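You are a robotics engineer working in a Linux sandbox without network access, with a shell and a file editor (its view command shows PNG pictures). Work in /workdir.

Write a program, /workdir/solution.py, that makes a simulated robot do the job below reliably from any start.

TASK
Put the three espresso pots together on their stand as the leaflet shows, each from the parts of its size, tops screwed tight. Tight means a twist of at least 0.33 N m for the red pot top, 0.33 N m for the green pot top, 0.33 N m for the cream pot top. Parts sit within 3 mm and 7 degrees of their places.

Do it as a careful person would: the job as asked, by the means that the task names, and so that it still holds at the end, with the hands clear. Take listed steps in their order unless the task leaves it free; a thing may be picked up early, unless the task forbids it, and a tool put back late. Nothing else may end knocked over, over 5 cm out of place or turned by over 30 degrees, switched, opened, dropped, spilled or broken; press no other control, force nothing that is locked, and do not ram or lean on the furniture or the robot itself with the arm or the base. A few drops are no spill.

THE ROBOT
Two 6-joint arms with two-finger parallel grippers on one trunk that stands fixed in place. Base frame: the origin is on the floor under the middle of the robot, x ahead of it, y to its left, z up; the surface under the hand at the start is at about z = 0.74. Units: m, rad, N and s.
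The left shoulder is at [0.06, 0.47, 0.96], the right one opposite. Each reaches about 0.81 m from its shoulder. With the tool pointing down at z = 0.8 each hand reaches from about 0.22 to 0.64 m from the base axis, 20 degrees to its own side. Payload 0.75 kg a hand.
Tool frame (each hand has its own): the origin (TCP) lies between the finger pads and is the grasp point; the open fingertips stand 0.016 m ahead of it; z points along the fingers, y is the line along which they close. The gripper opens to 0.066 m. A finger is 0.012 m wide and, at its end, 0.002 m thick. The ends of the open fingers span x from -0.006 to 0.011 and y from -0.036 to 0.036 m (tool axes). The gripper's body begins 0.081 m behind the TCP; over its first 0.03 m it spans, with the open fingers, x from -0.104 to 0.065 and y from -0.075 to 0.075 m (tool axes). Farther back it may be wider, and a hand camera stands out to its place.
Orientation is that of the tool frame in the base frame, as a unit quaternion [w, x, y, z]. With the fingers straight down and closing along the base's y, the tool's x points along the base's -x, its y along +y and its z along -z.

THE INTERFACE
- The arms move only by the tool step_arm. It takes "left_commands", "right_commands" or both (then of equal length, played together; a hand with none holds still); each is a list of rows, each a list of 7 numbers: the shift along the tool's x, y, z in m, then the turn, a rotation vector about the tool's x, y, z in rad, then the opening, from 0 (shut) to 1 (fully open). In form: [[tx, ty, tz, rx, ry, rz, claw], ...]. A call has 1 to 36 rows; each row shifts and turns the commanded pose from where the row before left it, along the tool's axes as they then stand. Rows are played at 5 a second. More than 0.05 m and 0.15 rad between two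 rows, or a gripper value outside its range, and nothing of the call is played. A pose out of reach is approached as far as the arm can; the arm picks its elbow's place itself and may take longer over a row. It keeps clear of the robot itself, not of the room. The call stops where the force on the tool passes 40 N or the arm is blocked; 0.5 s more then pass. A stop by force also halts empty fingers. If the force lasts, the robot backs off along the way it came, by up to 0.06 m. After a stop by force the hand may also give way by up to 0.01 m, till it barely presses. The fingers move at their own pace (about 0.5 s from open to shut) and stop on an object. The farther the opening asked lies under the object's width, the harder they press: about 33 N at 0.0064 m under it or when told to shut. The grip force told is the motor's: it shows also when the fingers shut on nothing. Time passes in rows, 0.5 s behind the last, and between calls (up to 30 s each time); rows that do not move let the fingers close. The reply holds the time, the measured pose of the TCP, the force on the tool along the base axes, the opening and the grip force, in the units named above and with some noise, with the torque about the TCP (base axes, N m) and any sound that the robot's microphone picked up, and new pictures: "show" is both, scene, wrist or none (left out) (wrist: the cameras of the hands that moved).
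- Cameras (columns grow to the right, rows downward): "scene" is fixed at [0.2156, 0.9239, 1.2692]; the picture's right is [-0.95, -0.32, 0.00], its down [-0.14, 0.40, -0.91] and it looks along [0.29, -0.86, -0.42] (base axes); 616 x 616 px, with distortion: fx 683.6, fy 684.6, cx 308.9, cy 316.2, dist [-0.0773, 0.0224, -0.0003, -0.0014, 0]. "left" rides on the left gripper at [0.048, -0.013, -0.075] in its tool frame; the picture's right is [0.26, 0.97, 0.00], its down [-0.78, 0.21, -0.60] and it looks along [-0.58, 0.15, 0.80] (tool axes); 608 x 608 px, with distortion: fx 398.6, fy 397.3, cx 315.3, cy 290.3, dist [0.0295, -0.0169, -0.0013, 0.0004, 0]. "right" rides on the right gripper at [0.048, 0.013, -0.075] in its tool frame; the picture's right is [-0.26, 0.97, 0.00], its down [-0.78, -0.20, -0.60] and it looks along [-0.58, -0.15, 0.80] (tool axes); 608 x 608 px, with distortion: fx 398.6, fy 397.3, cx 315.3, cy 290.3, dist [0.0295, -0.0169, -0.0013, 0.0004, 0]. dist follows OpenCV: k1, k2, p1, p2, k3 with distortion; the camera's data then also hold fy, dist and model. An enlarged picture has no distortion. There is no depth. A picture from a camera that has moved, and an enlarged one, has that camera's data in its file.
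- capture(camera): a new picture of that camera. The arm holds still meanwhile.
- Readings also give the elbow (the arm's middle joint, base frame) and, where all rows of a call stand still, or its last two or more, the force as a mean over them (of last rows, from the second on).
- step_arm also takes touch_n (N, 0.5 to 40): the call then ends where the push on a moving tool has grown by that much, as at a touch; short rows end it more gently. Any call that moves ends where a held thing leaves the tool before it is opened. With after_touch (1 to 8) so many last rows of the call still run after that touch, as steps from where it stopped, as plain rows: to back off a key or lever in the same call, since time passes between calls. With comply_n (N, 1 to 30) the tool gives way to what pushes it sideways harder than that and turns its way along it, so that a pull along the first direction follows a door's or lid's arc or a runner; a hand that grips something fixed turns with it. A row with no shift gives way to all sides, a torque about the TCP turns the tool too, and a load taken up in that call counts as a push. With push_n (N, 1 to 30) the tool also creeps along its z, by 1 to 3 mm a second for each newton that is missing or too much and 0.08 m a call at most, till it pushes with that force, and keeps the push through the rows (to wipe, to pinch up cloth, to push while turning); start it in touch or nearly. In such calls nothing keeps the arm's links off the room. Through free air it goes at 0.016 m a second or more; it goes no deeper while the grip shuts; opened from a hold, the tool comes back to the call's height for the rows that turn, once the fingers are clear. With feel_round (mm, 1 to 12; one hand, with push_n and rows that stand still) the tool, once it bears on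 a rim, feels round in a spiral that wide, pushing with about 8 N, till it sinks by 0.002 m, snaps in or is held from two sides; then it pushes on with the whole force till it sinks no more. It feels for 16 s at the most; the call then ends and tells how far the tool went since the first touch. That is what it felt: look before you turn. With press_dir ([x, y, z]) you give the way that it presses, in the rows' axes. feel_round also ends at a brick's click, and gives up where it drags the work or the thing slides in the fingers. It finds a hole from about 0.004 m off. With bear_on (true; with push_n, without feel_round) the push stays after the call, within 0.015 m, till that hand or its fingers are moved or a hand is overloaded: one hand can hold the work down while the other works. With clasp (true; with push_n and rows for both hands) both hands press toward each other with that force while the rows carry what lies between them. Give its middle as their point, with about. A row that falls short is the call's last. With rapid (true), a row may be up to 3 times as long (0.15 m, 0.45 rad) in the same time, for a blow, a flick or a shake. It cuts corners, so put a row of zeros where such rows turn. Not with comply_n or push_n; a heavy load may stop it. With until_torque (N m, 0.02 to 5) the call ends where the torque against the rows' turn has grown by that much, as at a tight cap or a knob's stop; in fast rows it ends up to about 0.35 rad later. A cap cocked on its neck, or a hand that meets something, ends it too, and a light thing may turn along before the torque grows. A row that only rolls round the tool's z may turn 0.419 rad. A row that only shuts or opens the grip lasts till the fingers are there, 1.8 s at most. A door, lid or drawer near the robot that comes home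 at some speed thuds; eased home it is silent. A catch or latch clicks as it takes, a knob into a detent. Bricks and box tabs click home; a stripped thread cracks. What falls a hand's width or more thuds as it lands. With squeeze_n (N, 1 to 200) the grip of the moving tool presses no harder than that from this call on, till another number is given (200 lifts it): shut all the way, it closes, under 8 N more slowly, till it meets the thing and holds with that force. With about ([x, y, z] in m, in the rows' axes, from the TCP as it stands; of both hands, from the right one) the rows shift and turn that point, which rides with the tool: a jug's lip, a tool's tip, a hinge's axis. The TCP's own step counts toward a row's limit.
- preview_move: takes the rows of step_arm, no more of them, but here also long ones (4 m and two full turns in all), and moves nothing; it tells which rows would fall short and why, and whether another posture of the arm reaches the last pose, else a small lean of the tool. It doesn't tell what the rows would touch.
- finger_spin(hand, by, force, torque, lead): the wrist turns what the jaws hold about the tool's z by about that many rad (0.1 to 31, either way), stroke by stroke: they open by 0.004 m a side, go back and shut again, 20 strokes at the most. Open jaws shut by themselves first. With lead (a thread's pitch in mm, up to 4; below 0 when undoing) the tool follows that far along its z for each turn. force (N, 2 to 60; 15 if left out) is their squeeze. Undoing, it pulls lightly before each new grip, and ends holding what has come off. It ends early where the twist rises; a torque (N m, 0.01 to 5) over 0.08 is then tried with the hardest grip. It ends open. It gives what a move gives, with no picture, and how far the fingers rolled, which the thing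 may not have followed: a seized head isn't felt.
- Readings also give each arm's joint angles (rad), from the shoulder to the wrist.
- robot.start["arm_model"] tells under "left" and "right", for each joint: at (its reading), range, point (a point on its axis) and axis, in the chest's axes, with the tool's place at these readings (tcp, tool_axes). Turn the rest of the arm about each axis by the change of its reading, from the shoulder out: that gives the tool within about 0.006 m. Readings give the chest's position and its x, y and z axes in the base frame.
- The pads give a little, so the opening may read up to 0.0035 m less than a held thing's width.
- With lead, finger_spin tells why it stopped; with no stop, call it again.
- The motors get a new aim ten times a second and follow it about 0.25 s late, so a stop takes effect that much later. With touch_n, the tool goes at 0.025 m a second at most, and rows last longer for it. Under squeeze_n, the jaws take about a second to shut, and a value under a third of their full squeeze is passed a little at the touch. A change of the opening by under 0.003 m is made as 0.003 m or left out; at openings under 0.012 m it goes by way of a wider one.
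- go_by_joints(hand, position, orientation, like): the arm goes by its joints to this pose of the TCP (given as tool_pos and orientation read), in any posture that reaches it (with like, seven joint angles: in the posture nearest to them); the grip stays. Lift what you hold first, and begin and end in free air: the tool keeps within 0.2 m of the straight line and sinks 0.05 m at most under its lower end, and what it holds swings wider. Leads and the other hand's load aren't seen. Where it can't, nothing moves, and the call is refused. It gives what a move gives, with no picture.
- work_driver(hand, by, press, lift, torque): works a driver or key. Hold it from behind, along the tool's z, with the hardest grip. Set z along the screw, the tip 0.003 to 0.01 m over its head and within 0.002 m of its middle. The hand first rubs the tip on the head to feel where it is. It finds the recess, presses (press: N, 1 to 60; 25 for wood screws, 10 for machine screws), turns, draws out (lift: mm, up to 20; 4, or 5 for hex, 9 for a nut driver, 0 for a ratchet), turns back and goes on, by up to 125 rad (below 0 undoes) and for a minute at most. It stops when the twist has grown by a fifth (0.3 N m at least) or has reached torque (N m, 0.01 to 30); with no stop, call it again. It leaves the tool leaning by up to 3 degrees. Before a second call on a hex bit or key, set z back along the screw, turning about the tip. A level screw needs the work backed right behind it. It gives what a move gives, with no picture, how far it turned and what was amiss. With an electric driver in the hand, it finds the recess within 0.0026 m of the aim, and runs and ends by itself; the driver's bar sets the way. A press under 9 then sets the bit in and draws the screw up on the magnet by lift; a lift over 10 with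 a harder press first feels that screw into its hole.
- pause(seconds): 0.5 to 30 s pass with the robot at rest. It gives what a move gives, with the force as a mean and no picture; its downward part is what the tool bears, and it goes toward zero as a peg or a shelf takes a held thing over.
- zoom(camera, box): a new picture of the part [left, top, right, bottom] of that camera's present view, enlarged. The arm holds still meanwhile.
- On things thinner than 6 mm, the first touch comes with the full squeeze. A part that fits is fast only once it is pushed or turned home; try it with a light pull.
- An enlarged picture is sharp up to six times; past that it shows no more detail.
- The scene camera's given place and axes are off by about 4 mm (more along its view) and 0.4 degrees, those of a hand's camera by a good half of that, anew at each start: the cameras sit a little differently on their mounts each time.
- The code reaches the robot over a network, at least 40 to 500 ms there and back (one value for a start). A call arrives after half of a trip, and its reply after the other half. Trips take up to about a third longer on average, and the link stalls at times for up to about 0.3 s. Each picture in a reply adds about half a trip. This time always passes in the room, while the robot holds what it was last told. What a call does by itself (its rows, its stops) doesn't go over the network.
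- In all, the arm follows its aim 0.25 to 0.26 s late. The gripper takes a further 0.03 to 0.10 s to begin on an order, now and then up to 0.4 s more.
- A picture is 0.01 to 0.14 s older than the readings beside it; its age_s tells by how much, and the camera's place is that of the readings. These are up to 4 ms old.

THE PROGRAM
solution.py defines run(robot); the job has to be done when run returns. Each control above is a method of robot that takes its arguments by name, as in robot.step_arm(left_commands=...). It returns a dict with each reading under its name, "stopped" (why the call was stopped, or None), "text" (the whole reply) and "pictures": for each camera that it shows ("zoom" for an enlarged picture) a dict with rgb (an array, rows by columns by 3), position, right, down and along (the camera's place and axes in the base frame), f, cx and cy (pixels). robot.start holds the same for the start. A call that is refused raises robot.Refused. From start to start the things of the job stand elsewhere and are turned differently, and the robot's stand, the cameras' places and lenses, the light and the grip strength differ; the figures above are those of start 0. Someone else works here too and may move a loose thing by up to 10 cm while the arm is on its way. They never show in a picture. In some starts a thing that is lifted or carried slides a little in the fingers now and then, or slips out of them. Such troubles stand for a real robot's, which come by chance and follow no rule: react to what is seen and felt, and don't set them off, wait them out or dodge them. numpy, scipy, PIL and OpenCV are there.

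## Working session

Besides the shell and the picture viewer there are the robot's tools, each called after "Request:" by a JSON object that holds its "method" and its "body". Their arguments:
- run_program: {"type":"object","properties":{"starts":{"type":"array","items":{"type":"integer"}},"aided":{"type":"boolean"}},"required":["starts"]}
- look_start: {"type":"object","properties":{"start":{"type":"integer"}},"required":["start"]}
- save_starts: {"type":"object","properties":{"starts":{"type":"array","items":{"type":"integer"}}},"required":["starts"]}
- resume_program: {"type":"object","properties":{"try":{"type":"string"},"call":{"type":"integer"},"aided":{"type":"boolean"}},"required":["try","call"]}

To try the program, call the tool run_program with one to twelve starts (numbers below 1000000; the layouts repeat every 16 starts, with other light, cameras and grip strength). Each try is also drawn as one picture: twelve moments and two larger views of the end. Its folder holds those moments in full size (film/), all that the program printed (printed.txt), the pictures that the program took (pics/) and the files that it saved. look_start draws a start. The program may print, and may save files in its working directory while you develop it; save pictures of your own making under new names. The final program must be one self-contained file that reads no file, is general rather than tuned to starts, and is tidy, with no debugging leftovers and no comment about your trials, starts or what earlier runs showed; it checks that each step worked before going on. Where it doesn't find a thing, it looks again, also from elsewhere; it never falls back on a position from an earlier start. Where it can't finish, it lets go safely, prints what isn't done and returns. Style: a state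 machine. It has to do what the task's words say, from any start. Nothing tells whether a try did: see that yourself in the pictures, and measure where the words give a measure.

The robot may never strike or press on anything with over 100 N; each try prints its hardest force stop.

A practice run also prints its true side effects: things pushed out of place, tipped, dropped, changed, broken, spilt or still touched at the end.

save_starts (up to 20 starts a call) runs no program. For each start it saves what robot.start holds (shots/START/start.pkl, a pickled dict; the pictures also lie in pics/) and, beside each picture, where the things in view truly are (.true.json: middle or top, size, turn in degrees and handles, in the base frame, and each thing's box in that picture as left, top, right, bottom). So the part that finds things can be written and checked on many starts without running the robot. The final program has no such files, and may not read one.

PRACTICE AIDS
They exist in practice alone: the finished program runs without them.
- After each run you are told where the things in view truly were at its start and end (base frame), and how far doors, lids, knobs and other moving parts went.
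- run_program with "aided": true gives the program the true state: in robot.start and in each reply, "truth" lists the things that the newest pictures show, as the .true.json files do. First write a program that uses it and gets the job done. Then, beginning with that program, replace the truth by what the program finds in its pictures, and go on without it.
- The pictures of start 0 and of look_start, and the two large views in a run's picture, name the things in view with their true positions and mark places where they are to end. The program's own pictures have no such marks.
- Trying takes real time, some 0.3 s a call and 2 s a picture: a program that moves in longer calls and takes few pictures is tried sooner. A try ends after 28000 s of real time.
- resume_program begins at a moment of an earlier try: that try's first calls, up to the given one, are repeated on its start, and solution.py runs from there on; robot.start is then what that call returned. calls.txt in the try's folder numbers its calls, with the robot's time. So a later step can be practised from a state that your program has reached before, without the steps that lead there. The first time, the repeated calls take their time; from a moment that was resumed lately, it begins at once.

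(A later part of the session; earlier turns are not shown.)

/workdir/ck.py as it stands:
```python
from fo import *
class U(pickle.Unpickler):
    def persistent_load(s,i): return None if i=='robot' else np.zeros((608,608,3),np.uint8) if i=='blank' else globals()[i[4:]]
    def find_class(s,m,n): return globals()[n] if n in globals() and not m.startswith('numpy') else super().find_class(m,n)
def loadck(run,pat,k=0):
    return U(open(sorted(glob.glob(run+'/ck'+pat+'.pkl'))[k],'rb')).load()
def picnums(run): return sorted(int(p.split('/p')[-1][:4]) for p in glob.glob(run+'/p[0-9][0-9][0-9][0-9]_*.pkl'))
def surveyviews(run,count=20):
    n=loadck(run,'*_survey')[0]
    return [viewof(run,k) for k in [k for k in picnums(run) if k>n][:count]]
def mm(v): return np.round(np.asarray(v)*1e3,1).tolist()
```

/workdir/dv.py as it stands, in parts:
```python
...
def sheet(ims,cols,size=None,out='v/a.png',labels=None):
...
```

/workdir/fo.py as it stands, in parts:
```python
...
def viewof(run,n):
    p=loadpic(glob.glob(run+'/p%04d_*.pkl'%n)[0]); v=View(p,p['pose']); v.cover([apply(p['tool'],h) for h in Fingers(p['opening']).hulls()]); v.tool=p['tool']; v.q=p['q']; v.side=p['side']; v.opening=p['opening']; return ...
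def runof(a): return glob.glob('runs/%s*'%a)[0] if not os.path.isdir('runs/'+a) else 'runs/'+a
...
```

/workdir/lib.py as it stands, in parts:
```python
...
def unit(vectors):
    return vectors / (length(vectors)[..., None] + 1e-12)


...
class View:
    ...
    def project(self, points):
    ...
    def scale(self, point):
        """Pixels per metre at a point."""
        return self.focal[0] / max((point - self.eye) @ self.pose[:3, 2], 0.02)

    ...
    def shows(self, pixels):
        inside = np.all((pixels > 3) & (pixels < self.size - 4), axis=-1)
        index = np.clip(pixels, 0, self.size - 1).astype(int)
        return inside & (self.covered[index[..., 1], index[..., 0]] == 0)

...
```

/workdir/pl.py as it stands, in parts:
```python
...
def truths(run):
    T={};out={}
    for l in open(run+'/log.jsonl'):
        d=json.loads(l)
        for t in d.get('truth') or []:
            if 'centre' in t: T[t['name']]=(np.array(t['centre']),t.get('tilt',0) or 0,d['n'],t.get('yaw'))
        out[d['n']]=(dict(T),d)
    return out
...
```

Request:
{"method": "run_program", "body": {"starts": [80,81,82,83,85,86,87,88,89,90,91,93], "aided": true}}

```text
start 80: the program ran to its end; ended at 1927 s after 1049 calls; force stops 0; side effects: none; picture: runs/050_start80/film.png
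truly, at the start (base frame, m): pot stand middle [0.471, -0.042, 0.749], turned -71.0 degrees; small pot boiler middle [0.518, 0.223, 0.773], turned -152.0 degrees; small coffee basket middle [0.712, -0.334, 0.763], turned -54.0 degrees; small gasket middle [0.459, -0.348, 0.757], turned -91.0 degrees; small filter disc middle [0.377, -0.434, 0.757], turned -91.0 degrees; red pot lid middle [0.564, -0.542, 0.756], turned -92.0 degrees; medium pot boiler middle [0.761, 0.249, 0.769], turned 99.0 degrees; medium coffee basket middle [0.712, -0.418, 0.767], turned 77.0 degrees; medium gasket middle [0.457, -0.436, 0.757], turned -91.0 degrees; medium filter disc middle [0.38, -0.258, 0.757], turned -91.0 degrees; green pot lid middle [0.414, -0.554, 0.756], turned 140.0 degrees; large pot boiler middle [0.358, 0.27, 0.781], turned -4.0 degrees; large coffee basket middle [0.755, -0.571, 0.771], turned 111.0 degrees; large gasket middle [0.46, -0.26, 0.757], turned -91.0 degrees; large filter disc middle [0.379, -0.346, 0.757], turned -91.0 degrees; cream pot lid middle [0.541, -0.349, 0.764], turned -91.0 degrees
truly, at the end (base frame, m): pot stand middle [0.471, -0.041, 0.749], turned -72.0 degrees; small pot boiler middle [0.396, 0.011, 0.777], turned 78.0 degrees; small coffee basket middle [0.396, 0.011, 0.783], turned 147.0 degrees; red pot lid middle [0.396, 0.011, 0.867], turned -31.0 degrees; medium pot boiler middle [0.44, -0.122, 0.781], turned -135.0 degrees; green pot lid middle [0.441, -0.122, 0.883], turned -148.0 degrees; large pot boiler middle [0.522, -0.024, 0.785], turned 166.0 degrees; large coffee basket middle [0.522, -0.024, 0.791], turned 30.0 degrees; cream pot lid middle [0.522, -0.023, 0.899], turned -135.0 degrees; red pot top middle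 [0.403, 0.017, 0.825], turned 43.0 degrees; green pot top middle [0.438, -0.113, 0.837], turned 103.0 degrees; cream pot top middle [0.517, -0.016, 0.849], turned 118.0 degrees; funnel board middle [0.501, -0.349, 0.765], turned -91.0 degrees; boiler board middle [0.506, 0.282, 0.744], turned -90.0 degrees

start 81: the program ran to its end; ended at 1661 s after 919 calls; force stops 0; side effects: none; picture: runs/050_start81/film.png
truly, at the start (base frame, m): pot stand middle [0.419, 0.131, 0.749], turned -86.0 degrees; small pot boiler middle [0.452, 0.428, 0.773], turned -165.0 degrees; small coffee basket middle [0.583, -0.025, 0.763], turned -112.0 degrees; small gasket middle [0.408, -0.16, 0.757], turned -90.0 degrees; small filter disc middle [0.328, -0.248, 0.757], turned -90.0 degrees; red pot lid middle [0.49, -0.072, 0.764], turned -90.0 degrees; medium pot boiler middle [0.555, 0.395, 0.777], turned -90.0 degrees; medium coffee basket middle [0.542, -0.332, 0.767], turned 104.0 degrees; medium gasket middle [0.408, -0.248, 0.757], turned -90.0 degrees; medium filter disc middle [0.328, -0.072, 0.757], turned -90.0 degrees; green pot lid middle [0.698, -0.132, 0.756], turned 84.0 degrees; large pot boiler middle [0.296, 0.357, 0.781], turned 41.0 degrees; large coffee basket middle [0.451, -0.35, 0.771], turned -92.0 degrees; large gasket middle [0.408, -0.072, 0.757], turned -90.0 degrees; large filter disc middle [0.328, -0.16, 0.757], turned -90.0 degrees; cream pot lid middle [0.49, -0.16, 0.764], turned -90.0 degrees
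truly, at the end (base frame, m): pot stand middle [0.421, 0.132, 0.749], turned -87.0 degrees; small pot boiler middle [0.362, 0.201, 0.777], turned -32.0 degrees; small coffee basket middle [0.362, 0.201, 0.783], turned -6.0 degrees; red pot lid middle [0.362, 0.201, 0.867], turned -143.0 degrees; medium pot boiler middle [0.372, 0.062, 0.781], turned 50.0 degrees; green pot lid middle [0.373, 0.062, 0.883], turned 121.0 degrees; large pot boiler middle [0.475, 0.136, 0.785], turned -124.0 degrees; cream pot lid middle [0.475, 0.136, 0.899], turned 20.0 degrees; red pot top middle [0.354, 0.206, 0.825], turned 150.0 degrees; green pot top middle [0.372, 0.053, 0.837], turned -91.0 degrees; cream pot top middle [0.47, 0.129, 0.849], turned -124.0 degrees; boiler board middle [0.45, 0.48, 0.744], turned -90.0 degrees; funnel board middle [0.451, -0.16, 0.765], turned -90.0 degrees

start 82: the program ran to its end; ended at 1521 s after 815 calls; force stops 0; side effects: none; picture: runs/050_start82/film.png
truly, at the start (base frame, m): pot stand middle [0.449, 0.027, 0.749], turned -26.0 degrees; small pot boiler middle [0.785, 0.303, 0.765], turned 101.0 degrees; small coffee basket middle [0.661, -0.317, 0.763], turned 37.0 degrees; small gasket middle [0.396, -0.289, 0.757], turned -94.0 degrees; small filter disc middle [0.31, -0.371, 0.757], turned -94.0 degrees; red pot lid middle [0.503, -0.199, 0.764], turned -164.0 degrees; medium pot boiler middle [0.553, 0.332, 0.777], turned 174.0 degrees; medium coffee basket middle [0.558, -0.3, 0.777], turned -94.0 degrees; medium gasket middle [0.39, -0.376, 0.757], turned -94.0 degrees; medium filter disc middle [0.323, -0.195, 0.757], turned -94.0 degrees; green pot lid middle [0.696, -0.536, 0.756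], turned -64.0 degrees; large pot boiler middle [0.377, 0.282, 0.781], turned 1.0 degrees; large coffee basket middle [0.514, -0.535, 0.771], turned -150.0 degrees; large gasket middle [0.403, -0.201, 0.757], turned -94.0 degrees; large filter disc middle [0.317, -0.283, 0.757], turned -94.0 degrees; cream pot lid middle [0.478, -0.294, 0.764], turned -94.0 degrees
truly, at the end (base frame, m): pot stand middle [0.448, 0.027, 0.749], turned -26.0 degrees; small pot boiler middle [0.863, 0.247, 0.765], turned 102.0 degrees; small coffee basket middle [0.661, -0.317, 0.763], turned 37.0 degrees; small gasket middle [0.396, -0.288, 0.757], turned -94.0 degrees; small filter disc middle [0.31, -0.37, 0.757], turned -94.0 degrees; medium pot boiler middle [0.484, -0.051, 0.781], turned -30.0 degrees; green pot lid middle [0.484, -0.051, 0.883], turned -14.0 degrees; large pot boiler middle [0.471, 0.076, 0.785], turned -123.0 degrees; cream pot lid middle [0.471, 0.076, 0.899], turned -137.0 degrees; red pot top middle [0.292, 0.422, 0.779], turned 44.0 degrees; green pot top middle [0.476, -0.055, 0.837], turned -157.0 degrees; cream pot top middle [0.469, 0.067, 0.849], turned -102.0 degrees; boiler board middle [0.441, 0.341, 0.744], turned -92.0 degrees; funnel board middle [0.438, -0.291, 0.765], turned -94.0 degrees

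start 83: the program ran to its end; ended at 1842 s after 828 calls; force stops 0; side effects: none; picture: runs/050_start83/film.png
truly, at the start (base frame, m): pot stand middle [0.475, 0.012, 0.749], turned 176.0 degrees; small pot boiler middle [0.402, 0.219, 0.773], turned 91.0 degrees; small coffee basket middle [0.312, -0.188, 0.763], turned 176.0 degrees; small gasket middle [0.408, -0.36, 0.757], turned -90.0 degrees; small filter disc middle [0.328, -0.448, 0.757], turned -90.0 degrees; red pot lid middle [0.286, -0.056, 0.756], turned 70.0 degrees; medium pot boiler middle [0.647, 0.209, 0.769], turned -113.0 degrees; medium coffee basket middle [0.627, -0.371, 0.767], turned 170.0 degrees; medium gasket middle [0.408, -0.448, 0.757], turned -90.0 degrees; medium filter disc middle [0.328, -0.272, 0.757], turned -90.0 degrees; green pot lid middle [0.505, -0.574, 0.756], turned -41.0 degrees; large pot boiler middle [0.296, 0.226, 0.781], turned 36.0 degrees; large coffee basket middle [0.57, -0.448, 0.78], turned -90.0 degrees; large gasket middle [0.408, -0.272, 0.757], turned -90.0 degrees; large filter disc middle [0.328, -0.36, 0.757], turned -90.0 degrees; cream pot lid middle [0.49, -0.36, 0.764], turned -90.0 degrees
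truly, at the end (base frame, m): pot stand middle [0.475, 0.012, 0.749], turned 176.0 degrees; small pot boiler middle [0.402, 0.219, 0.773], turned 91.0 degrees; small coffee basket middle [0.312, -0.188, 0.763], turned 176.0 degrees; small gasket middle [0.418, -0.348, 0.757], turned -86.0 degrees; small filter disc middle [0.345, -0.442, 0.757], turned -86.0 degrees; red pot lid middle [0.286, -0.056, 0.756], turned 70.0 degrees; medium pot boiler middle [0.411, 0.071, 0.781], turned 62.0 degrees; green pot lid middle [0.411, 0.072, 0.883], turned 11.0 degrees; large pot boiler middle [0.472, -0.042, 0.785], turned -39.0 degrees; large coffee basket middle [0.592, -0.417, 0.781], turned -136.0 degrees; large gasket middle [0.411, -0.26, 0.757], turned -85.0 degrees; large filter disc middle [0.338, -0.354, 0.757], turned -85.0 degrees; cream pot lid middle [0.5, -0.341, 0.764], turned -86.0 degrees; red pot top middle [0.295, 0.369, 0.779], turned 92.0 degrees; green pot top middle [0.405, 0.065, 0.837], turned -134.0 degrees; cream pot top middle [0.745, 0.417, 0.779], turned 43.0 degrees

start 85: the program ran to its end; ended at 1503 s after 931 calls; force stops 0; side effects: none; picture: runs/050_start85/film.png
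truly, at the start (base frame, m): pot stand middle [0.474, 0.048, 0.749], turned -95.0 degrees; small pot boiler middle [0.465, 0.283, 0.773], turned -66.0 degrees; small coffee basket middle [0.651, -0.269, 0.763], turned -38.0 degrees; small gasket middle [0.408, -0.26, 0.757], turned -90.0 degrees; small filter disc middle [0.328, -0.348, 0.757], turned -90.0 degrees; red pot lid middle [0.529, -0.399, 0.763], turned 79.0 degrees; medium pot boiler middle [0.578, 0.263, 0.775], turned -101.0 degrees; medium coffee basket middle [0.557, -0.128, 0.759], turned 1.0 degrees; medium gasket middle [0.408, -0.348, 0.757], turned -90.0 degrees; medium filter disc middle [0.328, -0.172, 0.757], turned -90.0 degrees; green pot lid middle [0.338, -0.447, 0.756], turned 111.0 degrees; large pot boiler middle [0.315, 0.302, 0.781], turned 145.0 degrees; large coffee basket middle [0.747, -0.334, 0.771], turned -179.0 degrees; large gasket middle [0.408, -0.172, 0.757], turned -90.0 degrees; large filter disc middle [0.328, -0.26, 0.757], turned -90.0 degrees; cream pot lid middle [0.49, -0.26, 0.764], turned -90.0 degrees
truly, at the end (base frame, m): pot stand middle [0.473, 0.049, 0.749], turned -96.0 degrees; small pot boiler middle [0.424, 0.127, 0.777], turned 78.0 degrees; red pot lid middle [0.425, 0.128, 0.867], turned -173.0 degrees; medium pot boiler middle [0.413, -0.015, 0.781], turned 136.0 degrees; green pot lid middle [0.412, -0.015, 0.883], turned -153.0 degrees; large pot boiler middle [0.527, 0.045, 0.785], turned 39.0 degrees; cream pot lid middle [0.528, 0.044, 0.899], turned 24.0 degrees; red pot top middle [0.417, 0.121, 0.825], turned -137.0 degrees; green pot top middle [0.422, -0.016, 0.837], turned -8.0 degrees; cream pot top middle [0.527, 0.035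, 0.849], turned -85.0 degrees; boiler board middle [0.454, 0.395, 0.744], turned -84.0 degrees; funnel board middle [0.446, -0.259, 0.765], turned -90.0 degrees

start 86: the program ran to its end; ended at 2197 s after 1215 calls; force stops 1, the hardest at 40 N; side effects: none; picture: runs/050_start86/film.png
truly, at the start (base frame, m): pot stand middle [0.556, -0.052, 0.749], turned 94.0 degrees; small pot boiler middle [0.497, 0.152, 0.773], turned -92.0 degrees; small coffee basket middle [0.704, -0.402, 0.763], turned 66.0 degrees; small gasket middle [0.458, -0.41, 0.757], turned -90.0 degrees; small filter disc middle [0.378, -0.498, 0.757], turned -90.0 degrees; red pot lid middle [0.54, -0.322, 0.764], turned -90.0 degrees; medium pot boiler middle [0.598, 0.166, 0.777], turned 63.0 degrees; medium coffee basket middle [0.62, -0.41, 0.777], turned -90.0 degrees; medium gasket middle [0.458, -0.498, 0.757], turned -90.0 degrees; medium filter disc middle [0.378, -0.322, 0.757], turned -90.0 degrees; green pot lid middle [0.637, -0.632, 0.756], turned 87.0 degrees; large pot boiler middle [0.377, 0.177, 0.781], turned -178.0 degrees; large coffee basket middle [0.439, -0.61, 0.771], turned -132.0 degrees; large gasket middle [0.458, -0.322, 0.757], turned -90.0 degrees; large filter disc middle [0.378, -0.41, 0.757], turned -90.0 degrees; cream pot lid middle [0.54, -0.41, 0.764], turned -90.0 degrees
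truly, at the end (base frame, m): pot stand middle [0.556, -0.052, 0.749], turned 94.0 degrees; small pot boiler middle [0.617, -0.12, 0.777], turned -119.0 degrees; small coffee basket middle [0.79, -0.409, 0.754], turned 126.0 degrees; small gasket middle [0.461, -0.41, 0.757], turned -90.0 degrees; small filter disc middle [0.38, -0.498, 0.757], turned -90.0 degrees; red pot lid middle [0.543, -0.322, 0.764], turned -90.0 degrees; medium pot boiler middle [0.606, 0.019, 0.781], turned -83.0 degrees; green pot lid middle [0.607, 0.02, 0.883], turned -97.0 degrees; large pot boiler middle [0.501, -0.056, 0.785], turned 44.0 degrees; cream pot lid middle [0.502, -0.057, 0.899], turned -74.0 degrees; red pot top middle [0.393, 0.333, 0.779], turned -101.0 degrees; green pot top middle [0.608, 0.029, 0.837], turned 82.0 degrees; cream pot top middle [0.494, -0.062, 0.849], turned -144.0 degrees; funnel board middle [0.503, -0.41, 0.765], turned -90.0 degrees; boiler board middle [0.511, 0.236, 0.744], turned -92.0 degrees

start 87: the program ran to its end; ended at 1874 s after 1006 calls; force stops 0; side effects: none; picture: runs/050_start87/film.png
truly, at the start (base frame, m): pot stand middle [0.587, 0.068, 0.749], turned -70.0 degrees; small pot boiler middle [0.549, 0.275, 0.773], turned -168.0 degrees; small coffee basket middle [0.754, -0.205, 0.763], turned 137.0 degrees; small gasket middle [0.508, -0.26, 0.757], turned -90.0 degrees; small filter disc middle [0.428, -0.348, 0.757], turned -90.0 degrees; red pot lid middle [0.59, -0.172, 0.764], turned -90.0 degrees; medium pot boiler middle [0.647, 0.305, 0.777], turned -96.0 degrees; medium coffee basket middle [0.746, -0.285, 0.767], turned 83.0 degrees; medium gasket middle [0.508, -0.348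, 0.757], turned -90.0 degrees; medium filter disc middle [0.428, -0.172, 0.757], turned -90.0 degrees; green pot lid middle [0.495, -0.463, 0.756], turned 25.0 degrees; large pot boiler middle [0.422, 0.36, 0.781], turned 70.0 degrees; large coffee basket middle [0.732, -0.462, 0.771], turned -20.0 degrees; large gasket middle [0.508, -0.172, 0.757], turned -90.0 degrees; large filter disc middle [0.428, -0.26, 0.757], turned -90.0 degrees; cream pot lid middle [0.59, -0.26, 0.764], turned -90.0 degrees
truly, at the end (base frame, m): pot stand middle [0.587, 0.068, 0.749], turned -70.0 degrees; small pot boiler middle [0.51, 0.118, 0.777], turned 91.0 degrees; red pot lid middle [0.511, 0.118, 0.867], turned -30.0 degrees; medium pot boiler middle [0.558, -0.013, 0.781], turned 143.0 degrees; green pot lid middle [0.558, -0.013, 0.883], turned -33.0 degrees; large pot boiler middle [0.639, 0.086, 0.785], turned 129.0 degrees; large coffee basket middle [0.643, 0.086, 0.8], turned -2.0 degrees; large gasket middle [0.508, -0.172, 0.757], turned -90.0 degrees; large filter disc middle [0.428, -0.26, 0.757], turned -90.0 degrees; cream pot lid middle [0.59, -0.26, 0.764], turned -90.0 degrees; red pot top middle [0.502, 0.123, 0.825], turned 148.0 degrees; green pot top middle [0.567, -0.013, 0.837], turned 3.0 degrees; cream pot top middle [0.704, 0.422, 0.787], turned -39.0 degrees; boiler board middle [0.552, 0.401, 0.744], turned -96.0 degrees; funnel board middle [0.55, -0.26, 0.765], turned -90.0 degrees

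start 88: the program ran to its end; ended at 1433 s after 754 calls; force stops 0; side effects: none; picture: runs/050_start88/film.png
truly, at the start (base frame, m): pot stand middle [0.453, -0.057, 0.749], turned 14.0 degrees; small pot boiler middle [0.474, 0.209, 0.773], turned -35.0 degrees; small coffee basket middle [0.638, -0.228, 0.754], turned 85.0 degrees; small gasket middle [0.408, -0.36, 0.757], turned -90.0 degrees; small filter disc middle [0.328, -0.448, 0.757], turned -90.0 degrees; red pot lid middle [0.49, -0.272, 0.764], turned -90.0 degrees; medium pot boiler middle [0.607, 0.255, 0.777], turned -124.0 degrees; medium coffee basket middle [0.642, -0.33, 0.756], turned 114.0 degrees; medium gasket middle [0.408, -0.448, 0.757], turned -90.0 degrees; medium filter disc middle [0.328, -0.272, 0.757], turned -90.0 degrees; green pot lid middle [0.464, -0.56, 0.756], turned 68.0 degrees; large pot boiler middle [0.319, 0.142, 0.781], turned -88.0 degrees; large coffee basket middle [0.746, -0.402, 0.771], turned -141.0 degrees; large gasket middle [0.408, -0.272, 0.757], turned -90.0 degrees; large filter disc middle [0.328, -0.36, 0.757], turned -90.0 degrees; cream pot lid middle [0.49, -0.36, 0.764], turned -90.0 degrees
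truly, at the end (base frame, m): pot stand middle [0.453, -0.057, 0.749], turned 14.0 degrees; small pot boiler middle [0.399, -0.118, 0.782], turned -130.0 degrees; small coffee basket middle [0.398, -0.12, 0.788], turned 5.0 degrees; small gasket middle [0.408, -0.36, 0.757], turned -90.0 degrees; small filter disc middle [0.328, -0.448, 0.757], turned -90.0 degrees; red pot lid middle [0.49, -0.272, 0.764], turned -90.0 degrees; medium pot boiler middle [0.534, -0.092, 0.781], turned 123.0 degrees; medium coffee basket middle [0.533, -0.092, 0.787], turned -169.0 degrees; medium gasket middle [0.408, -0.448, 0.757], turned -90.0 degrees; medium filter disc middle [0.328, -0.272, 0.757], turned -90.0 degrees; green pot lid middle [0.464, -0.56, 0.756], turned 68.0 degrees; large pot boiler middle [0.44, -0.005, 0.785], turned -63.0 degrees; large coffee basket middle [0.44, -0.005, 0.791], turned -132.0 degrees; large gasket middle [0.408, -0.272, 0.757], turned -90.0 degrees; large filter disc middle [0.328, -0.36, 0.757], turned -90.0 degrees; cream pot lid middle [0.49, -0.36, 0.764], turned -90.0 degrees

start 89: the program ran to its end; ended at 1904 s after 1280 calls; force stops 0; side effects: none; picture: runs/050_start89/film.png
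truly, at the start (base frame, m): pot stand middle [0.575, 0.061, 0.749], turned -90.0 degrees; small pot boiler middle [0.566, 0.261, 0.773], turned 130.0 degrees; small coffee basket middle [0.679, -0.105, 0.763], turned -106.0 degrees; small gasket middle [0.508, -0.26, 0.757], turned -90.0 degrees; small filter disc middle [0.428, -0.348, 0.757], turned -90.0 degrees; red pot lid middle [0.59, -0.172, 0.764], turned -90.0 degrees; medium pot boiler middle [0.683, 0.308, 0.777], turned -11.0 degrees; medium coffee basket middle [0.732, -0.29, 0.767], turned 46.0 degrees; medium gasket middle [0.508, -0.348, 0.757], turned -90.0 degrees; medium filter disc middle [0.428, -0.172, 0.757], turned -90.0 degrees; green pot lid middle [0.587, -0.467, 0.756], turned 66.0 degrees; large pot boiler middle [0.4, 0.105, 0.773], turned -177.0 degrees; large coffee basket middle [0.759, -0.474, 0.771], turned -140.0 degrees; large gasket middle [0.508, -0.172, 0.757], turned -90.0 degrees; large filter disc middle [0.428, -0.26, 0.757], turned -90.0 degrees; cream pot lid middle [0.59, -0.26, 0.764], turned -90.0 degrees
truly, at the end (base frame, m): pot stand middle [0.573, 0.061, 0.749], turned -90.0 degrees; small pot boiler middle [0.517, 0.134, 0.777], turned 22.0 degrees; red pot lid middle [0.518, 0.133, 0.867], turned -31.0 degrees; medium pot boiler middle [0.518, -0.007, 0.781], turned 157.0 degrees; green pot lid middle [0.519, -0.007, 0.883], turned 161.0 degrees; large pot boiler middle [0.629, 0.062, 0.785], turned 59.0 degrees; cream pot lid middle [0.629, 0.06, 0.899], turned -84.0 degrees; red pot top middle [0.525, 0.129, 0.825], turned -29.0 degrees; green pot top middle [0.524, -0.015, 0.837], turned -55.0 degrees; cream pot top middle [0.629, 0.052, 0.849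], turned -88.0 degrees; boiler board middle [0.541, 0.376, 0.744], turned -81.0 degrees; funnel board middle [0.547, -0.261, 0.765], turned -91.0 degrees

start 90: the program ran to its end; ended at 1790 s after 1041 calls; force stops 0; side effects: none; picture: runs/050_start90/film.png
truly, at the start (base frame, m): pot stand middle [0.5, -0.082, 0.749], turned -96.0 degrees; small pot boiler middle [0.474, 0.14, 0.773], turned 144.0 degrees; small coffee basket middle [0.294, -0.153, 0.763], turned 27.0 degrees; small gasket middle [0.408, -0.41, 0.757], turned -90.0 degrees; small filter disc middle [0.328, -0.498, 0.757], turned -90.0 degrees; red pot lid middle [0.494, -0.269, 0.762], turned -74.0 degrees; medium pot boiler middle [0.582, 0.127, 0.777], turned 38.0 degrees; medium coffee basket middle [0.372, -0.595, 0.767], turned -97.0 degrees; medium gasket middle [0.408, -0.498, 0.757], turned -90.0 degrees; medium filter disc middle [0.328, -0.322, 0.757], turned -90.0 degrees; green pot lid middle [0.699, -0.373, 0.756], turned -163.0 degrees; large pot boiler middle [0.337, 0.125, 0.781], turned -90.0 degrees; large coffee basket middle [0.508, -0.5, 0.779], turned -159.0 degrees; large gasket middle [0.408, -0.322, 0.757], turned -90.0 degrees; large filter disc middle [0.328, -0.41, 0.757], turned -90.0 degrees; cream pot lid middle [0.49, -0.41, 0.764], turned -90.0 degrees
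truly, at the end (base frame, m): pot stand middle [0.499, -0.083, 0.749], turned -96.0 degrees; small pot boiler middle [0.453, -0.007, 0.777], turned 150.0 degrees; red pot lid middle [0.453, -0.006, 0.867], turned -64.0 degrees; medium pot boiler middle [0.439, -0.144, 0.781], turned 141.0 degrees; green pot lid middle [0.439, -0.144, 0.883], turned -127.0 degrees; large pot boiler middle [0.553, -0.088, 0.785], turned 132.0 degrees; cream pot lid middle [0.553, -0.088, 0.899], turned -98.0 degrees; red pot top middle [0.446, -0.013, 0.825], turned -137.0 degrees; green pot top middle [0.444, -0.137, 0.837], turned 54.0 degrees; cream pot top middle [0.554, -0.079, 0.849], turned 83.0 degrees; funnel board middle [0.45, -0.411, 0.765], turned -90.0 degrees; boiler board middle [0.448, 0.206, 0.744], turned -90.0 degrees

start 91: the program ran to its end; ended at 2010 s after 1165 calls; force stops 0; side effects: none; picture: runs/050_start91/film.png
truly, at the start (base frame, m): pot stand middle [0.523, 0.002, 0.749], turned 21.0 degrees; small pot boiler middle [0.472, 0.218, 0.773], turned -100.0 degrees; small coffee basket middle [0.523, -0.431, 0.771], turned -176.0 degrees; small gasket middle [0.458, -0.31, 0.757], turned -90.0 degrees; small filter disc middle [0.378, -0.398, 0.757], turned -90.0 degrees; red pot lid middle [0.54, -0.222, 0.764], turned -90.0 degrees; medium pot boiler middle [0.575, 0.243, 0.777], turned -130.0 degrees; medium coffee basket middle [0.437, -0.488, 0.767], turned 45.0 degrees; medium gasket middle [0.458, -0.398, 0.757], turned -90.0 degrees; medium filter disc middle [0.378, -0.222, 0.757], turned -90.0 degrees; green pot lid middle [0.73, -0.248, 0.756], turned 95.0 degrees; large pot boiler middle [0.319,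 0.29, 0.779], turned 80.0 degrees; large coffee basket middle [0.69, -0.371, 0.758], turned -53.0 degrees; large gasket middle [0.458, -0.222, 0.757], turned -90.0 degrees; large filter disc middle [0.378, -0.31, 0.757], turned -90.0 degrees; cream pot lid middle [0.54, -0.31, 0.764], turned -90.0 degrees
truly, at the end (base frame, m): pot stand middle [0.522, 0.001, 0.749], turned 21.0 degrees; small pot boiler middle [0.474, -0.078, 0.777], turned 99.0 degrees; red pot lid middle [0.475, -0.078, 0.867], turned -76.0 degrees; medium pot boiler middle [0.603, -0.025, 0.781], turned 168.0 degrees; green pot lid middle [0.604, -0.025, 0.883], turned 97.0 degrees; large pot boiler middle [0.502, 0.053, 0.785], turned 83.0 degrees; cream pot lid middle [0.502, 0.052, 0.899], turned 17.0 degrees; red pot top middle [0.472, -0.069, 0.825], turned 103.0 degrees; green pot top middle [0.604, -0.034, 0.837], turned -84.0 degrees; cream pot top middle [0.496, 0.06, 0.849], turned 125.0 degrees; boiler board middle [0.503, 0.341, 0.744], turned -100.0 degrees; funnel board middle [0.5, -0.31, 0.765], turned -90.0 degrees

start 93: the program ran to its end; ended at 1709 s after 922 calls; force stops 0; side effects: none; picture: runs/050_start93/film.png
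truly, at the start (base frame, m): pot stand middle [0.473, 0.022, 0.749], turned -87.0 degrees; small pot boiler middle [0.474, 0.262, 0.773], turned -156.0 degrees; small coffee basket middle [0.569, -0.159, 0.763], turned -37.0 degrees; small gasket middle [0.408, -0.31, 0.757], turned -90.0 degrees; small filter disc middle [0.328, -0.398, 0.757], turned -90.0 degrees; red pot lid middle [0.695, -0.228, 0.756], turned -143.0 degrees; medium pot boiler middle [0.594, 0.216, 0.777], turned 3.0 degrees; medium coffee basket middle [0.493, -0.481, 0.767], turned 132.0 degrees; medium gasket middle [0.408, -0.398, 0.757], turned -90.0 degrees; medium filter disc middle [0.328, -0.222, 0.757], turned -90.0 degrees; green pot lid middle [0.329, -0.497, 0.756], turned 124.0 degrees; large pot boiler middle [0.313, 0.22, 0.781], turned 168.0 degrees; large coffee basket middle [0.57, -0.398, 0.78], turned -90.0 degrees; large gasket middle [0.408, -0.222, 0.757], turned -90.0 degrees; large filter disc middle [0.328, -0.31, 0.757], turned -90.0 degrees; cream pot lid middle [0.49, -0.31, 0.764], turned -90.0 degrees
truly, at the end (base frame, m): pot stand middle [0.472, 0.024, 0.749], turned -87.0 degrees; small pot boiler middle [0.413, 0.094, 0.777], turned -97.0 degrees; red pot lid middle [0.413, 0.095, 0.867], turned -130.0 degrees; medium pot boiler middle [0.42, -0.047, 0.781], turned -104.0 degrees; green pot lid middle [0.42, -0.047, 0.883], turned -133.0 degrees; large pot boiler middle [0.526, 0.027, 0.785], turned 25.0 degrees; cream pot lid middle [0.526, 0.027, 0.899], turned 23.0 degrees; red pot top middle [0.404, 0.092, 0.825], turned -163.0 degrees; green pot top middle [0.411, -0.049, 0.837], turned -169.0 degrees; cream pot top middle [0.532, 0.02,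 0.849], turned -49.0 degrees; boiler board middle [0.456, 0.335, 0.744], turned -89.0 degrees; funnel board middle [0.444, -0.31, 0.765], turned -90.0 degrees
```

```bash
cd /workdir; for s in 80 81 82 83 85 86 87 88 89 90 91 93; do echo "=== $s"; grep -h ">>\|Error\|cpu" runs/050_start$s/dev.txt | uniq -c | cut -c1-170; grep -c "  centre" runs/050_start$s/dev.txt; done
```

```text
=== 80
      1       cpu 33 s
      1       >> The medium boiler does not sit well.
      1       >> The small basket is not where it was.
      1       cpu 48 s
      1       >> No hand can take the small basket where it is seen.
      1       cpu 47 s
      1       >> No hand can take the small basket where it is seen.
      1       cpu 44 s
      2       >> The large basket is not seen in its place.
      1       cpu 77 s
      1       >> No hand can take the large basket where it is seen.
      1       cpu 88 s
      1       >> The large basket does not sit well.
      1       >> No hand can take the small basket where it is seen.
      1       cpu 42 s
      1       >> No hand can take the small basket where it is seen.
      1       cpu 41 s
      2       >> In state carry: the medium top is not seen well in the fingers
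2
=== 81
      1       cpu 32 s
      1       >> In state take: the fingers did not close on the small gasket as they should
4
=== 82
      1       cpu 36 s
      1       >> The small boiler is no longer seen.
     10       >> No hand can take the small boiler where it is seen.
      1       >> In state carry: the place of the medium disc is not seen
      1       >> In state carry: the right arm was stopped: stopped in row 6 (right hand): the held thing left the tool; the commanded pose is now the measured one
      1       >> Not done: the small boiler is not in its place.
      1       >> Not done: the small basket is not in its place.
      1       >> Not done: the small gasket is not in its place.
      1       >> Not done: the small disc is not in its place.
      1       >> Not done: the small top is not in its place.
      1       >> Not done: the small lid is not in its place.
2
=== 83
      1       cpu 220 s
      1       cpu 188 s
      1       cpu 209 s
      1       cpu 252 s
      1       >> The large basket is not where it was.
      1       cpu 88 s
      1       >> The large basket is not where it was.
      1       cpu 94 s
      1       >> The large basket is not where it was.
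      1       cpu 90 s
      1       >> In state take: the fingers did not close on the large basket as they should
      1       >> The large basket is not where it was.
      1       cpu 91 s
      1       >> The large basket is not where it was.
      1       cpu 90 s
      1       >> The large basket is not where it was.
      1       cpu 81 s
      1       >> The large basket is not where it was.
      1       cpu 89 s
      1       >> The large basket is not where it was.
      1       cpu 81 s
      1       >> The large basket is not where it was.
      1       cpu 70 s
      1       >> The large basket is not where it was.
      1       cpu 76 s
      2       >> In state carry: the medium lid is not seen well in the fingers
      1       >> The medium lid is not where it was.
      1       cpu 34 s
      1       >> Not done: the small boiler is not in its place.
      1       >> Not done: the small basket is not in its place.
      1       >> Not done: the large basket is not in its place.
      1       >> Not done: the small gasket is not in its place.
      1       >> Not done: the large gasket is not in its place.
      1       >> Not done: the small disc is not in its place.
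      1       >> Not done: the large disc is not in its place.
      1       >> Not done: the small top is not in its place.
      1       >> Not done: the large top is not in its place.
      1       >> Not done: the small lid is not in its place.
      1       >> Not done: the large lid is not in its place.
2
=== 85
      1       cpu 89 s
3
=== 86
      1       cpu 33 s
      1       >> The small basket is not where it was.
      1       cpu 50 s
      1       >> In state carry: the right arm was stopped: stopped in row 5 (right hand): the held thing left the tool; the commanded pose is now the measured one
      1       cpu 44 s
      1       >> No hand can take the small basket where it is seen.
      1       cpu 43 s
      1       >> No hand can take the small basket where it is seen.
      1       cpu 48 s
      1       >> No hand can take the small basket where it is seen.
      1       cpu 47 s
      1       >> No hand can take the small basket where it is seen.
      1       cpu 40 s
      1       >> No hand can take the small basket where it is seen.
      1       cpu 40 s
      1       >> No hand can take the small basket where it is seen.
      1       cpu 43 s
      1       >> No hand can take the small basket where it is seen.
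      1       cpu 46 s
      1       >> No hand can take the small basket where it is seen.
      1       cpu 41 s
      1       >> No hand can take the small basket where it is seen.
      1       cpu 47 s
      2       >> The medium lid does not sit well.
      1       >> The medium lid is not seen in its place.
      2       >> The medium lid does not sit well.
      1       >> In state take: the fingers did not close on the medium lid as they should
      1       >> Not done: the small basket is not in its place.
      1       >> Not done: the small gasket is not in its place.
      1       >> Not done: the small disc is not in its place.
      1       >> Not done: the small top is not in its place.
      1       >> Not done: the small lid is not in its place.
0
=== 87
      1       cpu 38 s
      1       >> The large boiler is not where it was.
      2       >> The large basket is not seen in its place.
      1       cpu 62 s
      1       >> No hand can take the large basket where it is seen.
      1       cpu 67 s
      1       >> No hand can take the large basket where it is seen.
      1       cpu 70 s
      1       >> No hand can take the large basket where it is seen.
      1       cpu 69 s
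      1       >> No hand can take the large basket where it is seen.
      1       cpu 64 s
      1       >> No hand can take the large basket where it is seen.
      1       cpu 36 s
      1       >> The large basket is not where it was.
      1       cpu 39 s
      1       >> No hand can take the large basket where it is seen.
      1       cpu 36 s
      1       >> No hand can take the large basket where it is seen.
      1       cpu 42 s
      1       cpu 171 s
      1       >> In state carry: the small lid is not seen well in the fingers
      1       >> Not done: the large basket is not in its place.
      1       >> Not done: the large gasket is not in its place.
      1       >> Not done: the large disc is not in its place.
      1       >> Not done: the large top is not in its place.
      1       >> Not done: the large lid is not in its place.
1
=== 88
      1       cpu 185 s
      1       >> The medium boiler does not sit well.
      1       >> In state take: the right arm was stopped: stopped in row 4 (right hand): the held thing left the tool; the commanded pose is now the measured one
      1       cpu 45 s
      1       cpu 8 s
      1       >> The small basket is not seen in its place.
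      1       >> The small basket does not sit well.
      1       >> The large basket is not seen in its place.
      1       >> The large basket does not sit well.
      2       >> In state carry: the large basket is not seen well in the fingers
      1       >> In state lower: the right arm was stopped: stopped in row 1 (right hand): the held thing left the tool; the commanded pose is now the measured one
      1       cpu 79 s
      2       >> In state carry: the place of the small basket is not seen
      1       >> In state carry: the small basket is not seen well in the fingers
      1       >> In state carry: the place of the small basket is not seen
      1       >> In state approach: no hand can take the large basket
      1       >> In state take: the fingers did not close on the small basket as they should
      2       >> In state carry: the small basket is not seen well in the fingers
      1       >> No hand can take the large basket where it is seen.
      1       cpu 48 s
      1       >> The large basket is not where it was.
      1       cpu 85 s
      1       cpu 312 s
      2       >> In state carry: the place of the small basket is not seen
     11       >> No hand can take the medium gasket where it is seen.
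      1       >> Not done: the small basket is not in its place.
      1       >> Not done: the large basket is not in its place.
      1       >> Not done: the small gasket is not in its place.
      1       >> Not done: the medium gasket is not in its place.
      1       >> Not done: the large gasket is not in its place.
      1       >> Not done: the small disc is not in its place.
      1       >> Not done: the medium disc is not in its place.
      1       >> Not done: the large disc is not in its place.
      1       >> Not done: the small top is not in its place.
      1       >> Not done: the medium top is not in its place.
      1       >> Not done: the large top is not in its place.
      1       >> Not done: the small lid is not in its place.
      1       >> Not done: the medium lid is not in its place.
      1       >> Not done: the large lid is not in its place.
1
=== 89
      1       cpu 27 s
      1       >> The medium boiler does not sit well.
5
=== 90
      1       cpu 30 s
      1       >> In state sight: the place of the medium top is not seen
3
=== 91
      1       cpu 89 s
      1       >> The medium boiler does not sit well.
      1       >> In state lower: a pose is out of the left arm's reach
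      1       >> In state carry: a pose is out of the left arm's reach
      1       >> In state lower: a pose is out of the left arm's reach
      1       >> In state carry: a pose is out of the left arm's reach
3
=== 93
      1       cpu 36 s
3
```

```bash
cd /workdir; head -70 runs/050_start83/dev.txt | cut -c1-190; cat dv.py | head -40; cat sec.py
```

```text
0   calibrate
36   survey
      cpu 220 s
      missing ['small boiler', 'medium boiler'] bare 54
118   survey
      cpu 188 s
      missing ['small boiler'] bare 54
200   survey
      cpu 209 s
      missing ['small boiler'] bare 54
282   survey
      cpu 252 s
      missing ['small boiler'] bare 54
364 == approach medium boiler left cost 0.46 final True pitch 0.55 at [648.6, 212.5, 742.1]
      examined 367 medium boiler n223 sup 0.55 [-1.1, 0.7, -0.3] tilt 0.4
367   take
      open 53.6 of 53.3
371   carry
      held_fit 373 medium boiler n166 sup 0.56 [0.0, -0.1, 0.2] tilt 0.2
      seat_fit 374 ring n58 sup 0.65 [0.7, -0.2, 0.2] tilt 0.0
374   lower
      held_fit 376 medium boiler n166 sup 0.58 [0.0, 0.1, 0.0] tilt 0.1
      settled 376 384 True [-0.4, 0.4, -1.6]
      sink 384 389 [-0.3, -1.5, 6.4] q [-0.94  0.55  1.71  0.59  0.49 -1.14]
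389   lower
      held_fit 391 medium boiler n166 sup 0.58 [-0.0, 0.1, -0.0] tilt 0.5
      settled 391 396 True [-0.2, -0.0, -1.7]
      sink 396 401 [1.1, -1.5, 6.5] q [-0.94  0.55  1.71  0.6   0.48 -1.07]
401   lower
      held_fit 403 medium boiler n164 sup 0.56 [-1.4, 0.9, 0.2] tilt 1.4
      settled 403 409 True [-0.4, 0.0, -0.3]
      sink 409 416 [0.4, -1.4, 2.9] q [-0.94  0.56  1.71  0.62  0.49 -1.12]
418   verify
      examined 420 medium boiler n223 sup 0.56 [-0.4, -0.4, 1.2] tilt 0.5
      placed_fit 420 medium boiler n213 sup 0.51 [0.8, -0.4, 0.5] tilt 0.0
      offset [0.8, -0.4, -0.0] choose True True TRUE [1.4, -0.9, 0.0] tilt 0 yaw -111.0 (0)
420 == approach large boiler left cost 0.65 final True pitch 0.65 at [298.4, 234.5, 740.7]
      examined 422 large boiler n224 sup 0.49 [-1.6, -7.8, 6.8] tilt 1.0
422   take
      open 61.6 of 61.3
427   carry
      held_fit 429 large boiler n151 sup 0.56 [-0.1, 0.7, -0.8] tilt 1.2
      seat_fit 430 ring n29 sup 0.72 [1.7, 0.3, 0.0] tilt 0.0
430   lower
      held_fit 432 large boiler n154 sup 0.54 [-0.0, -0.1, -0.0] tilt 0.7
      settled 432 438 True [0.1, 0.3, -1.5]
      sink 438 443 [-0.1, 0.2, 1.4] q [-0.92  0.85  1.16  0.28  0.51 -0.51]
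445   verify
      examined 447 large boiler n222 sup 0.43 [-1.3, 0.3, 0.5] tilt 0.9
      placed_fit 447 large boiler n222 sup 0.47 [-0.6, 0.1, 0.3] tilt 0.1
      offset [-0.6, 0.1, -0.0] choose True True TRUE [1.0, -0.0, 0.0] tilt 0 yaw -39.0 (0)
447 == approach medium basket right cost 0.39 final True pitch 0.60 at [632.4, -370.8, 736.9]
      examined 450 medium basket n161 sup 0.74 [-1.4, 1.4, 2.7] tilt 0.3
450   take
      open 50.4 of 51.8
458   carry
      held_fit 460 medium basket n135 sup 0.72 [-0.8, 0.1, 0.1] tilt 0.9
      seat_fit 461 medium boiler n150 sup 0.53 [0.3, -0.2, 0.4] tilt 0.0
461   lower
      held_fit 463 medium basket n135 sup 0.62 [-0.2, -0.6, 0.2] tilt 0.1
      settled 463 468 True [0.1, 0.4, -4.2]
470   verify
      placed_fit 472 medium basket n120 sup 0.67 [0.3, 0.9, -0.6] tilt 0.0
      offset [0.0, 0.0, 0.0] choose True True TRUE [0.0, 0.0, -0.5] tilt 0 yaw -105.0 (0)
472 == approach large basket right cost 0.66 final True pitch 0.50 at [624.8, -489.3, 743.1]
      examined 474 large basket n64 sup 0.30 [-43.1, 82.9, 13.2] tilt 77.9
      >> The large basket is not where it was.
      !! locate None open 65.9
474   locate
      cpu 88 s
from lib import *
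import pickle,json,glob,os,sys
from PIL import Image
np.set_printoptions(precision=3,suppress=True,linewidth=200)
def oldpic(path):
    d=json.load(open(path.replace('.png','.json'))); d['rgb']=np.array(Image.open(path).convert('RGB')); return d
def loadpic(f):
    d=pickle.load(open(f,'rb')); d['rgb']=cv2.imdecode(np.frombuffer(d['rgb'],np.uint8),1)[...,::-1].copy(); return d
def drawo(o,pose=None,im=None,k=1,col=(255,0,0)):
    v=o.view
    if im is None: im=cv2.resize(v.rgb,None,fx=k,fy=k,interpolation=cv2.INTER_CUBIC)
    px=o.pixels if pose is None else v.project(apply(pose,o.local))
    m=o.misses(pose) if pose is not None else o.offsets
    for u,s,e in zip((px+.5)*k-.5,o.strengths,m):
        cv2.circle(im,(int(u[0]*16),int(u[1]*16)),12,(0,0,255) if (s>2 and abs(e)<1.2) else col,-1,cv2.LINE_AA,4)
    return im
def sheet(ims,cols,size=None,out='v/a.png',labels=None):
    if size: ims=[cv2.resize(i,(size,int(size*i.shape[0]/i.shape[1])),interpolation=cv2.INTER_AREA if size<i.shape[1] else cv2.INTER_CUBIC) for i in ims]
    h=max(i.shape[0] for i in ims);w=max(i.shape[1] for i in ims);R=(len(ims)+cols-1)//cols
    M=np.zeros((h*R,w*cols,3),np.uint8)
    for k,i in enumerate(ims):
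        M[k//cols*h:k//cols*h+i.shape[0],k%cols*w:k%cols*w+i.shape[1]]=i
        if labels is not None:
            cv2.putText(M,str(labels[k]),(k%cols*w+3,k//cols*h+13),0,.45,(0,0,0),3);cv2.putText(M,str(labels[k]),(k%cols*w+3,k//cols*h+13),0,.45,(255,255,0))
    Image.fromarray(M).save(out)
class R0: start=pickle.load(open('/workdir/shots/0/start.pkl','rb'))
"""sec.py RUN word... : sections of dev.txt for the parts named"""
import sys,re
run=sys.argv[1]; on=False
for l in open('runs/%s/dev.txt'%run):
    if '==' in l: on=any(w in l for w in sys.argv[2:])
    if on and not re.match(r'\d+   (take|carry|lower|verify|recover)$',l.strip('\n')) and '!!' not in l: print(l.rstrip()[:150].replace('      ','  '))
```

View /workdir/runs/050_start83/film.png

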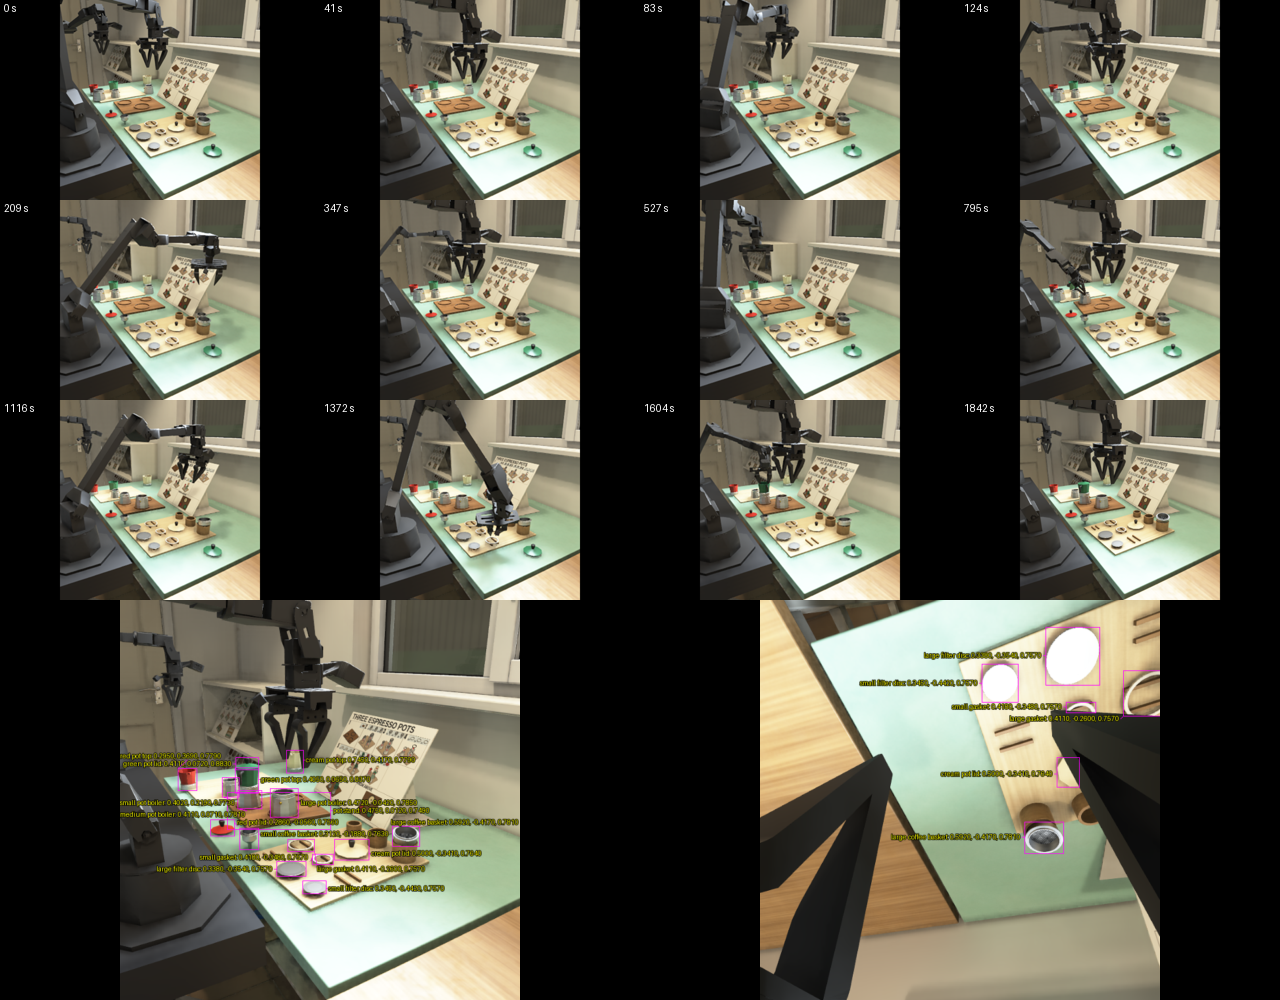

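```bash
cd /workdir; cat > q1.py <<'E'
"""q1.py RUN name k : crops round the true place in the survey views"""
from pl import *
run=runof(sys.argv[1]); L=truths(run); ims=[];lab=[]
for name in sys.argv[4:]:
  V=[]
  for n in picnums(run):
    if int(sys.argv[2])<=n<=int(sys.argv[3]):
        c=L[n][0][name][0]; v=viewof(run,n); u=v.project(c)
        if v.shows(u[None])[0]: V.append((unit(v.eye-c)[2]*v.scale(c),n,v,u,c))
  for _,n,v,u,c in sorted(V,key=lambda x:-x[0])[:4]:
    h=int(.07*v.scale(c)); ims.append(cv2.getRectSubPix(v.rgb,(2*h,2*h),tuple(map(float,u)))); lab.append('%d %s'%(n,name))
sheet(ims,4,370,labels=lab)
E
python3 q1.py 050_start83 36 118 "small pot boiler" "medium pot boiler" "large coffee basket"
```

```text
(no output)
```

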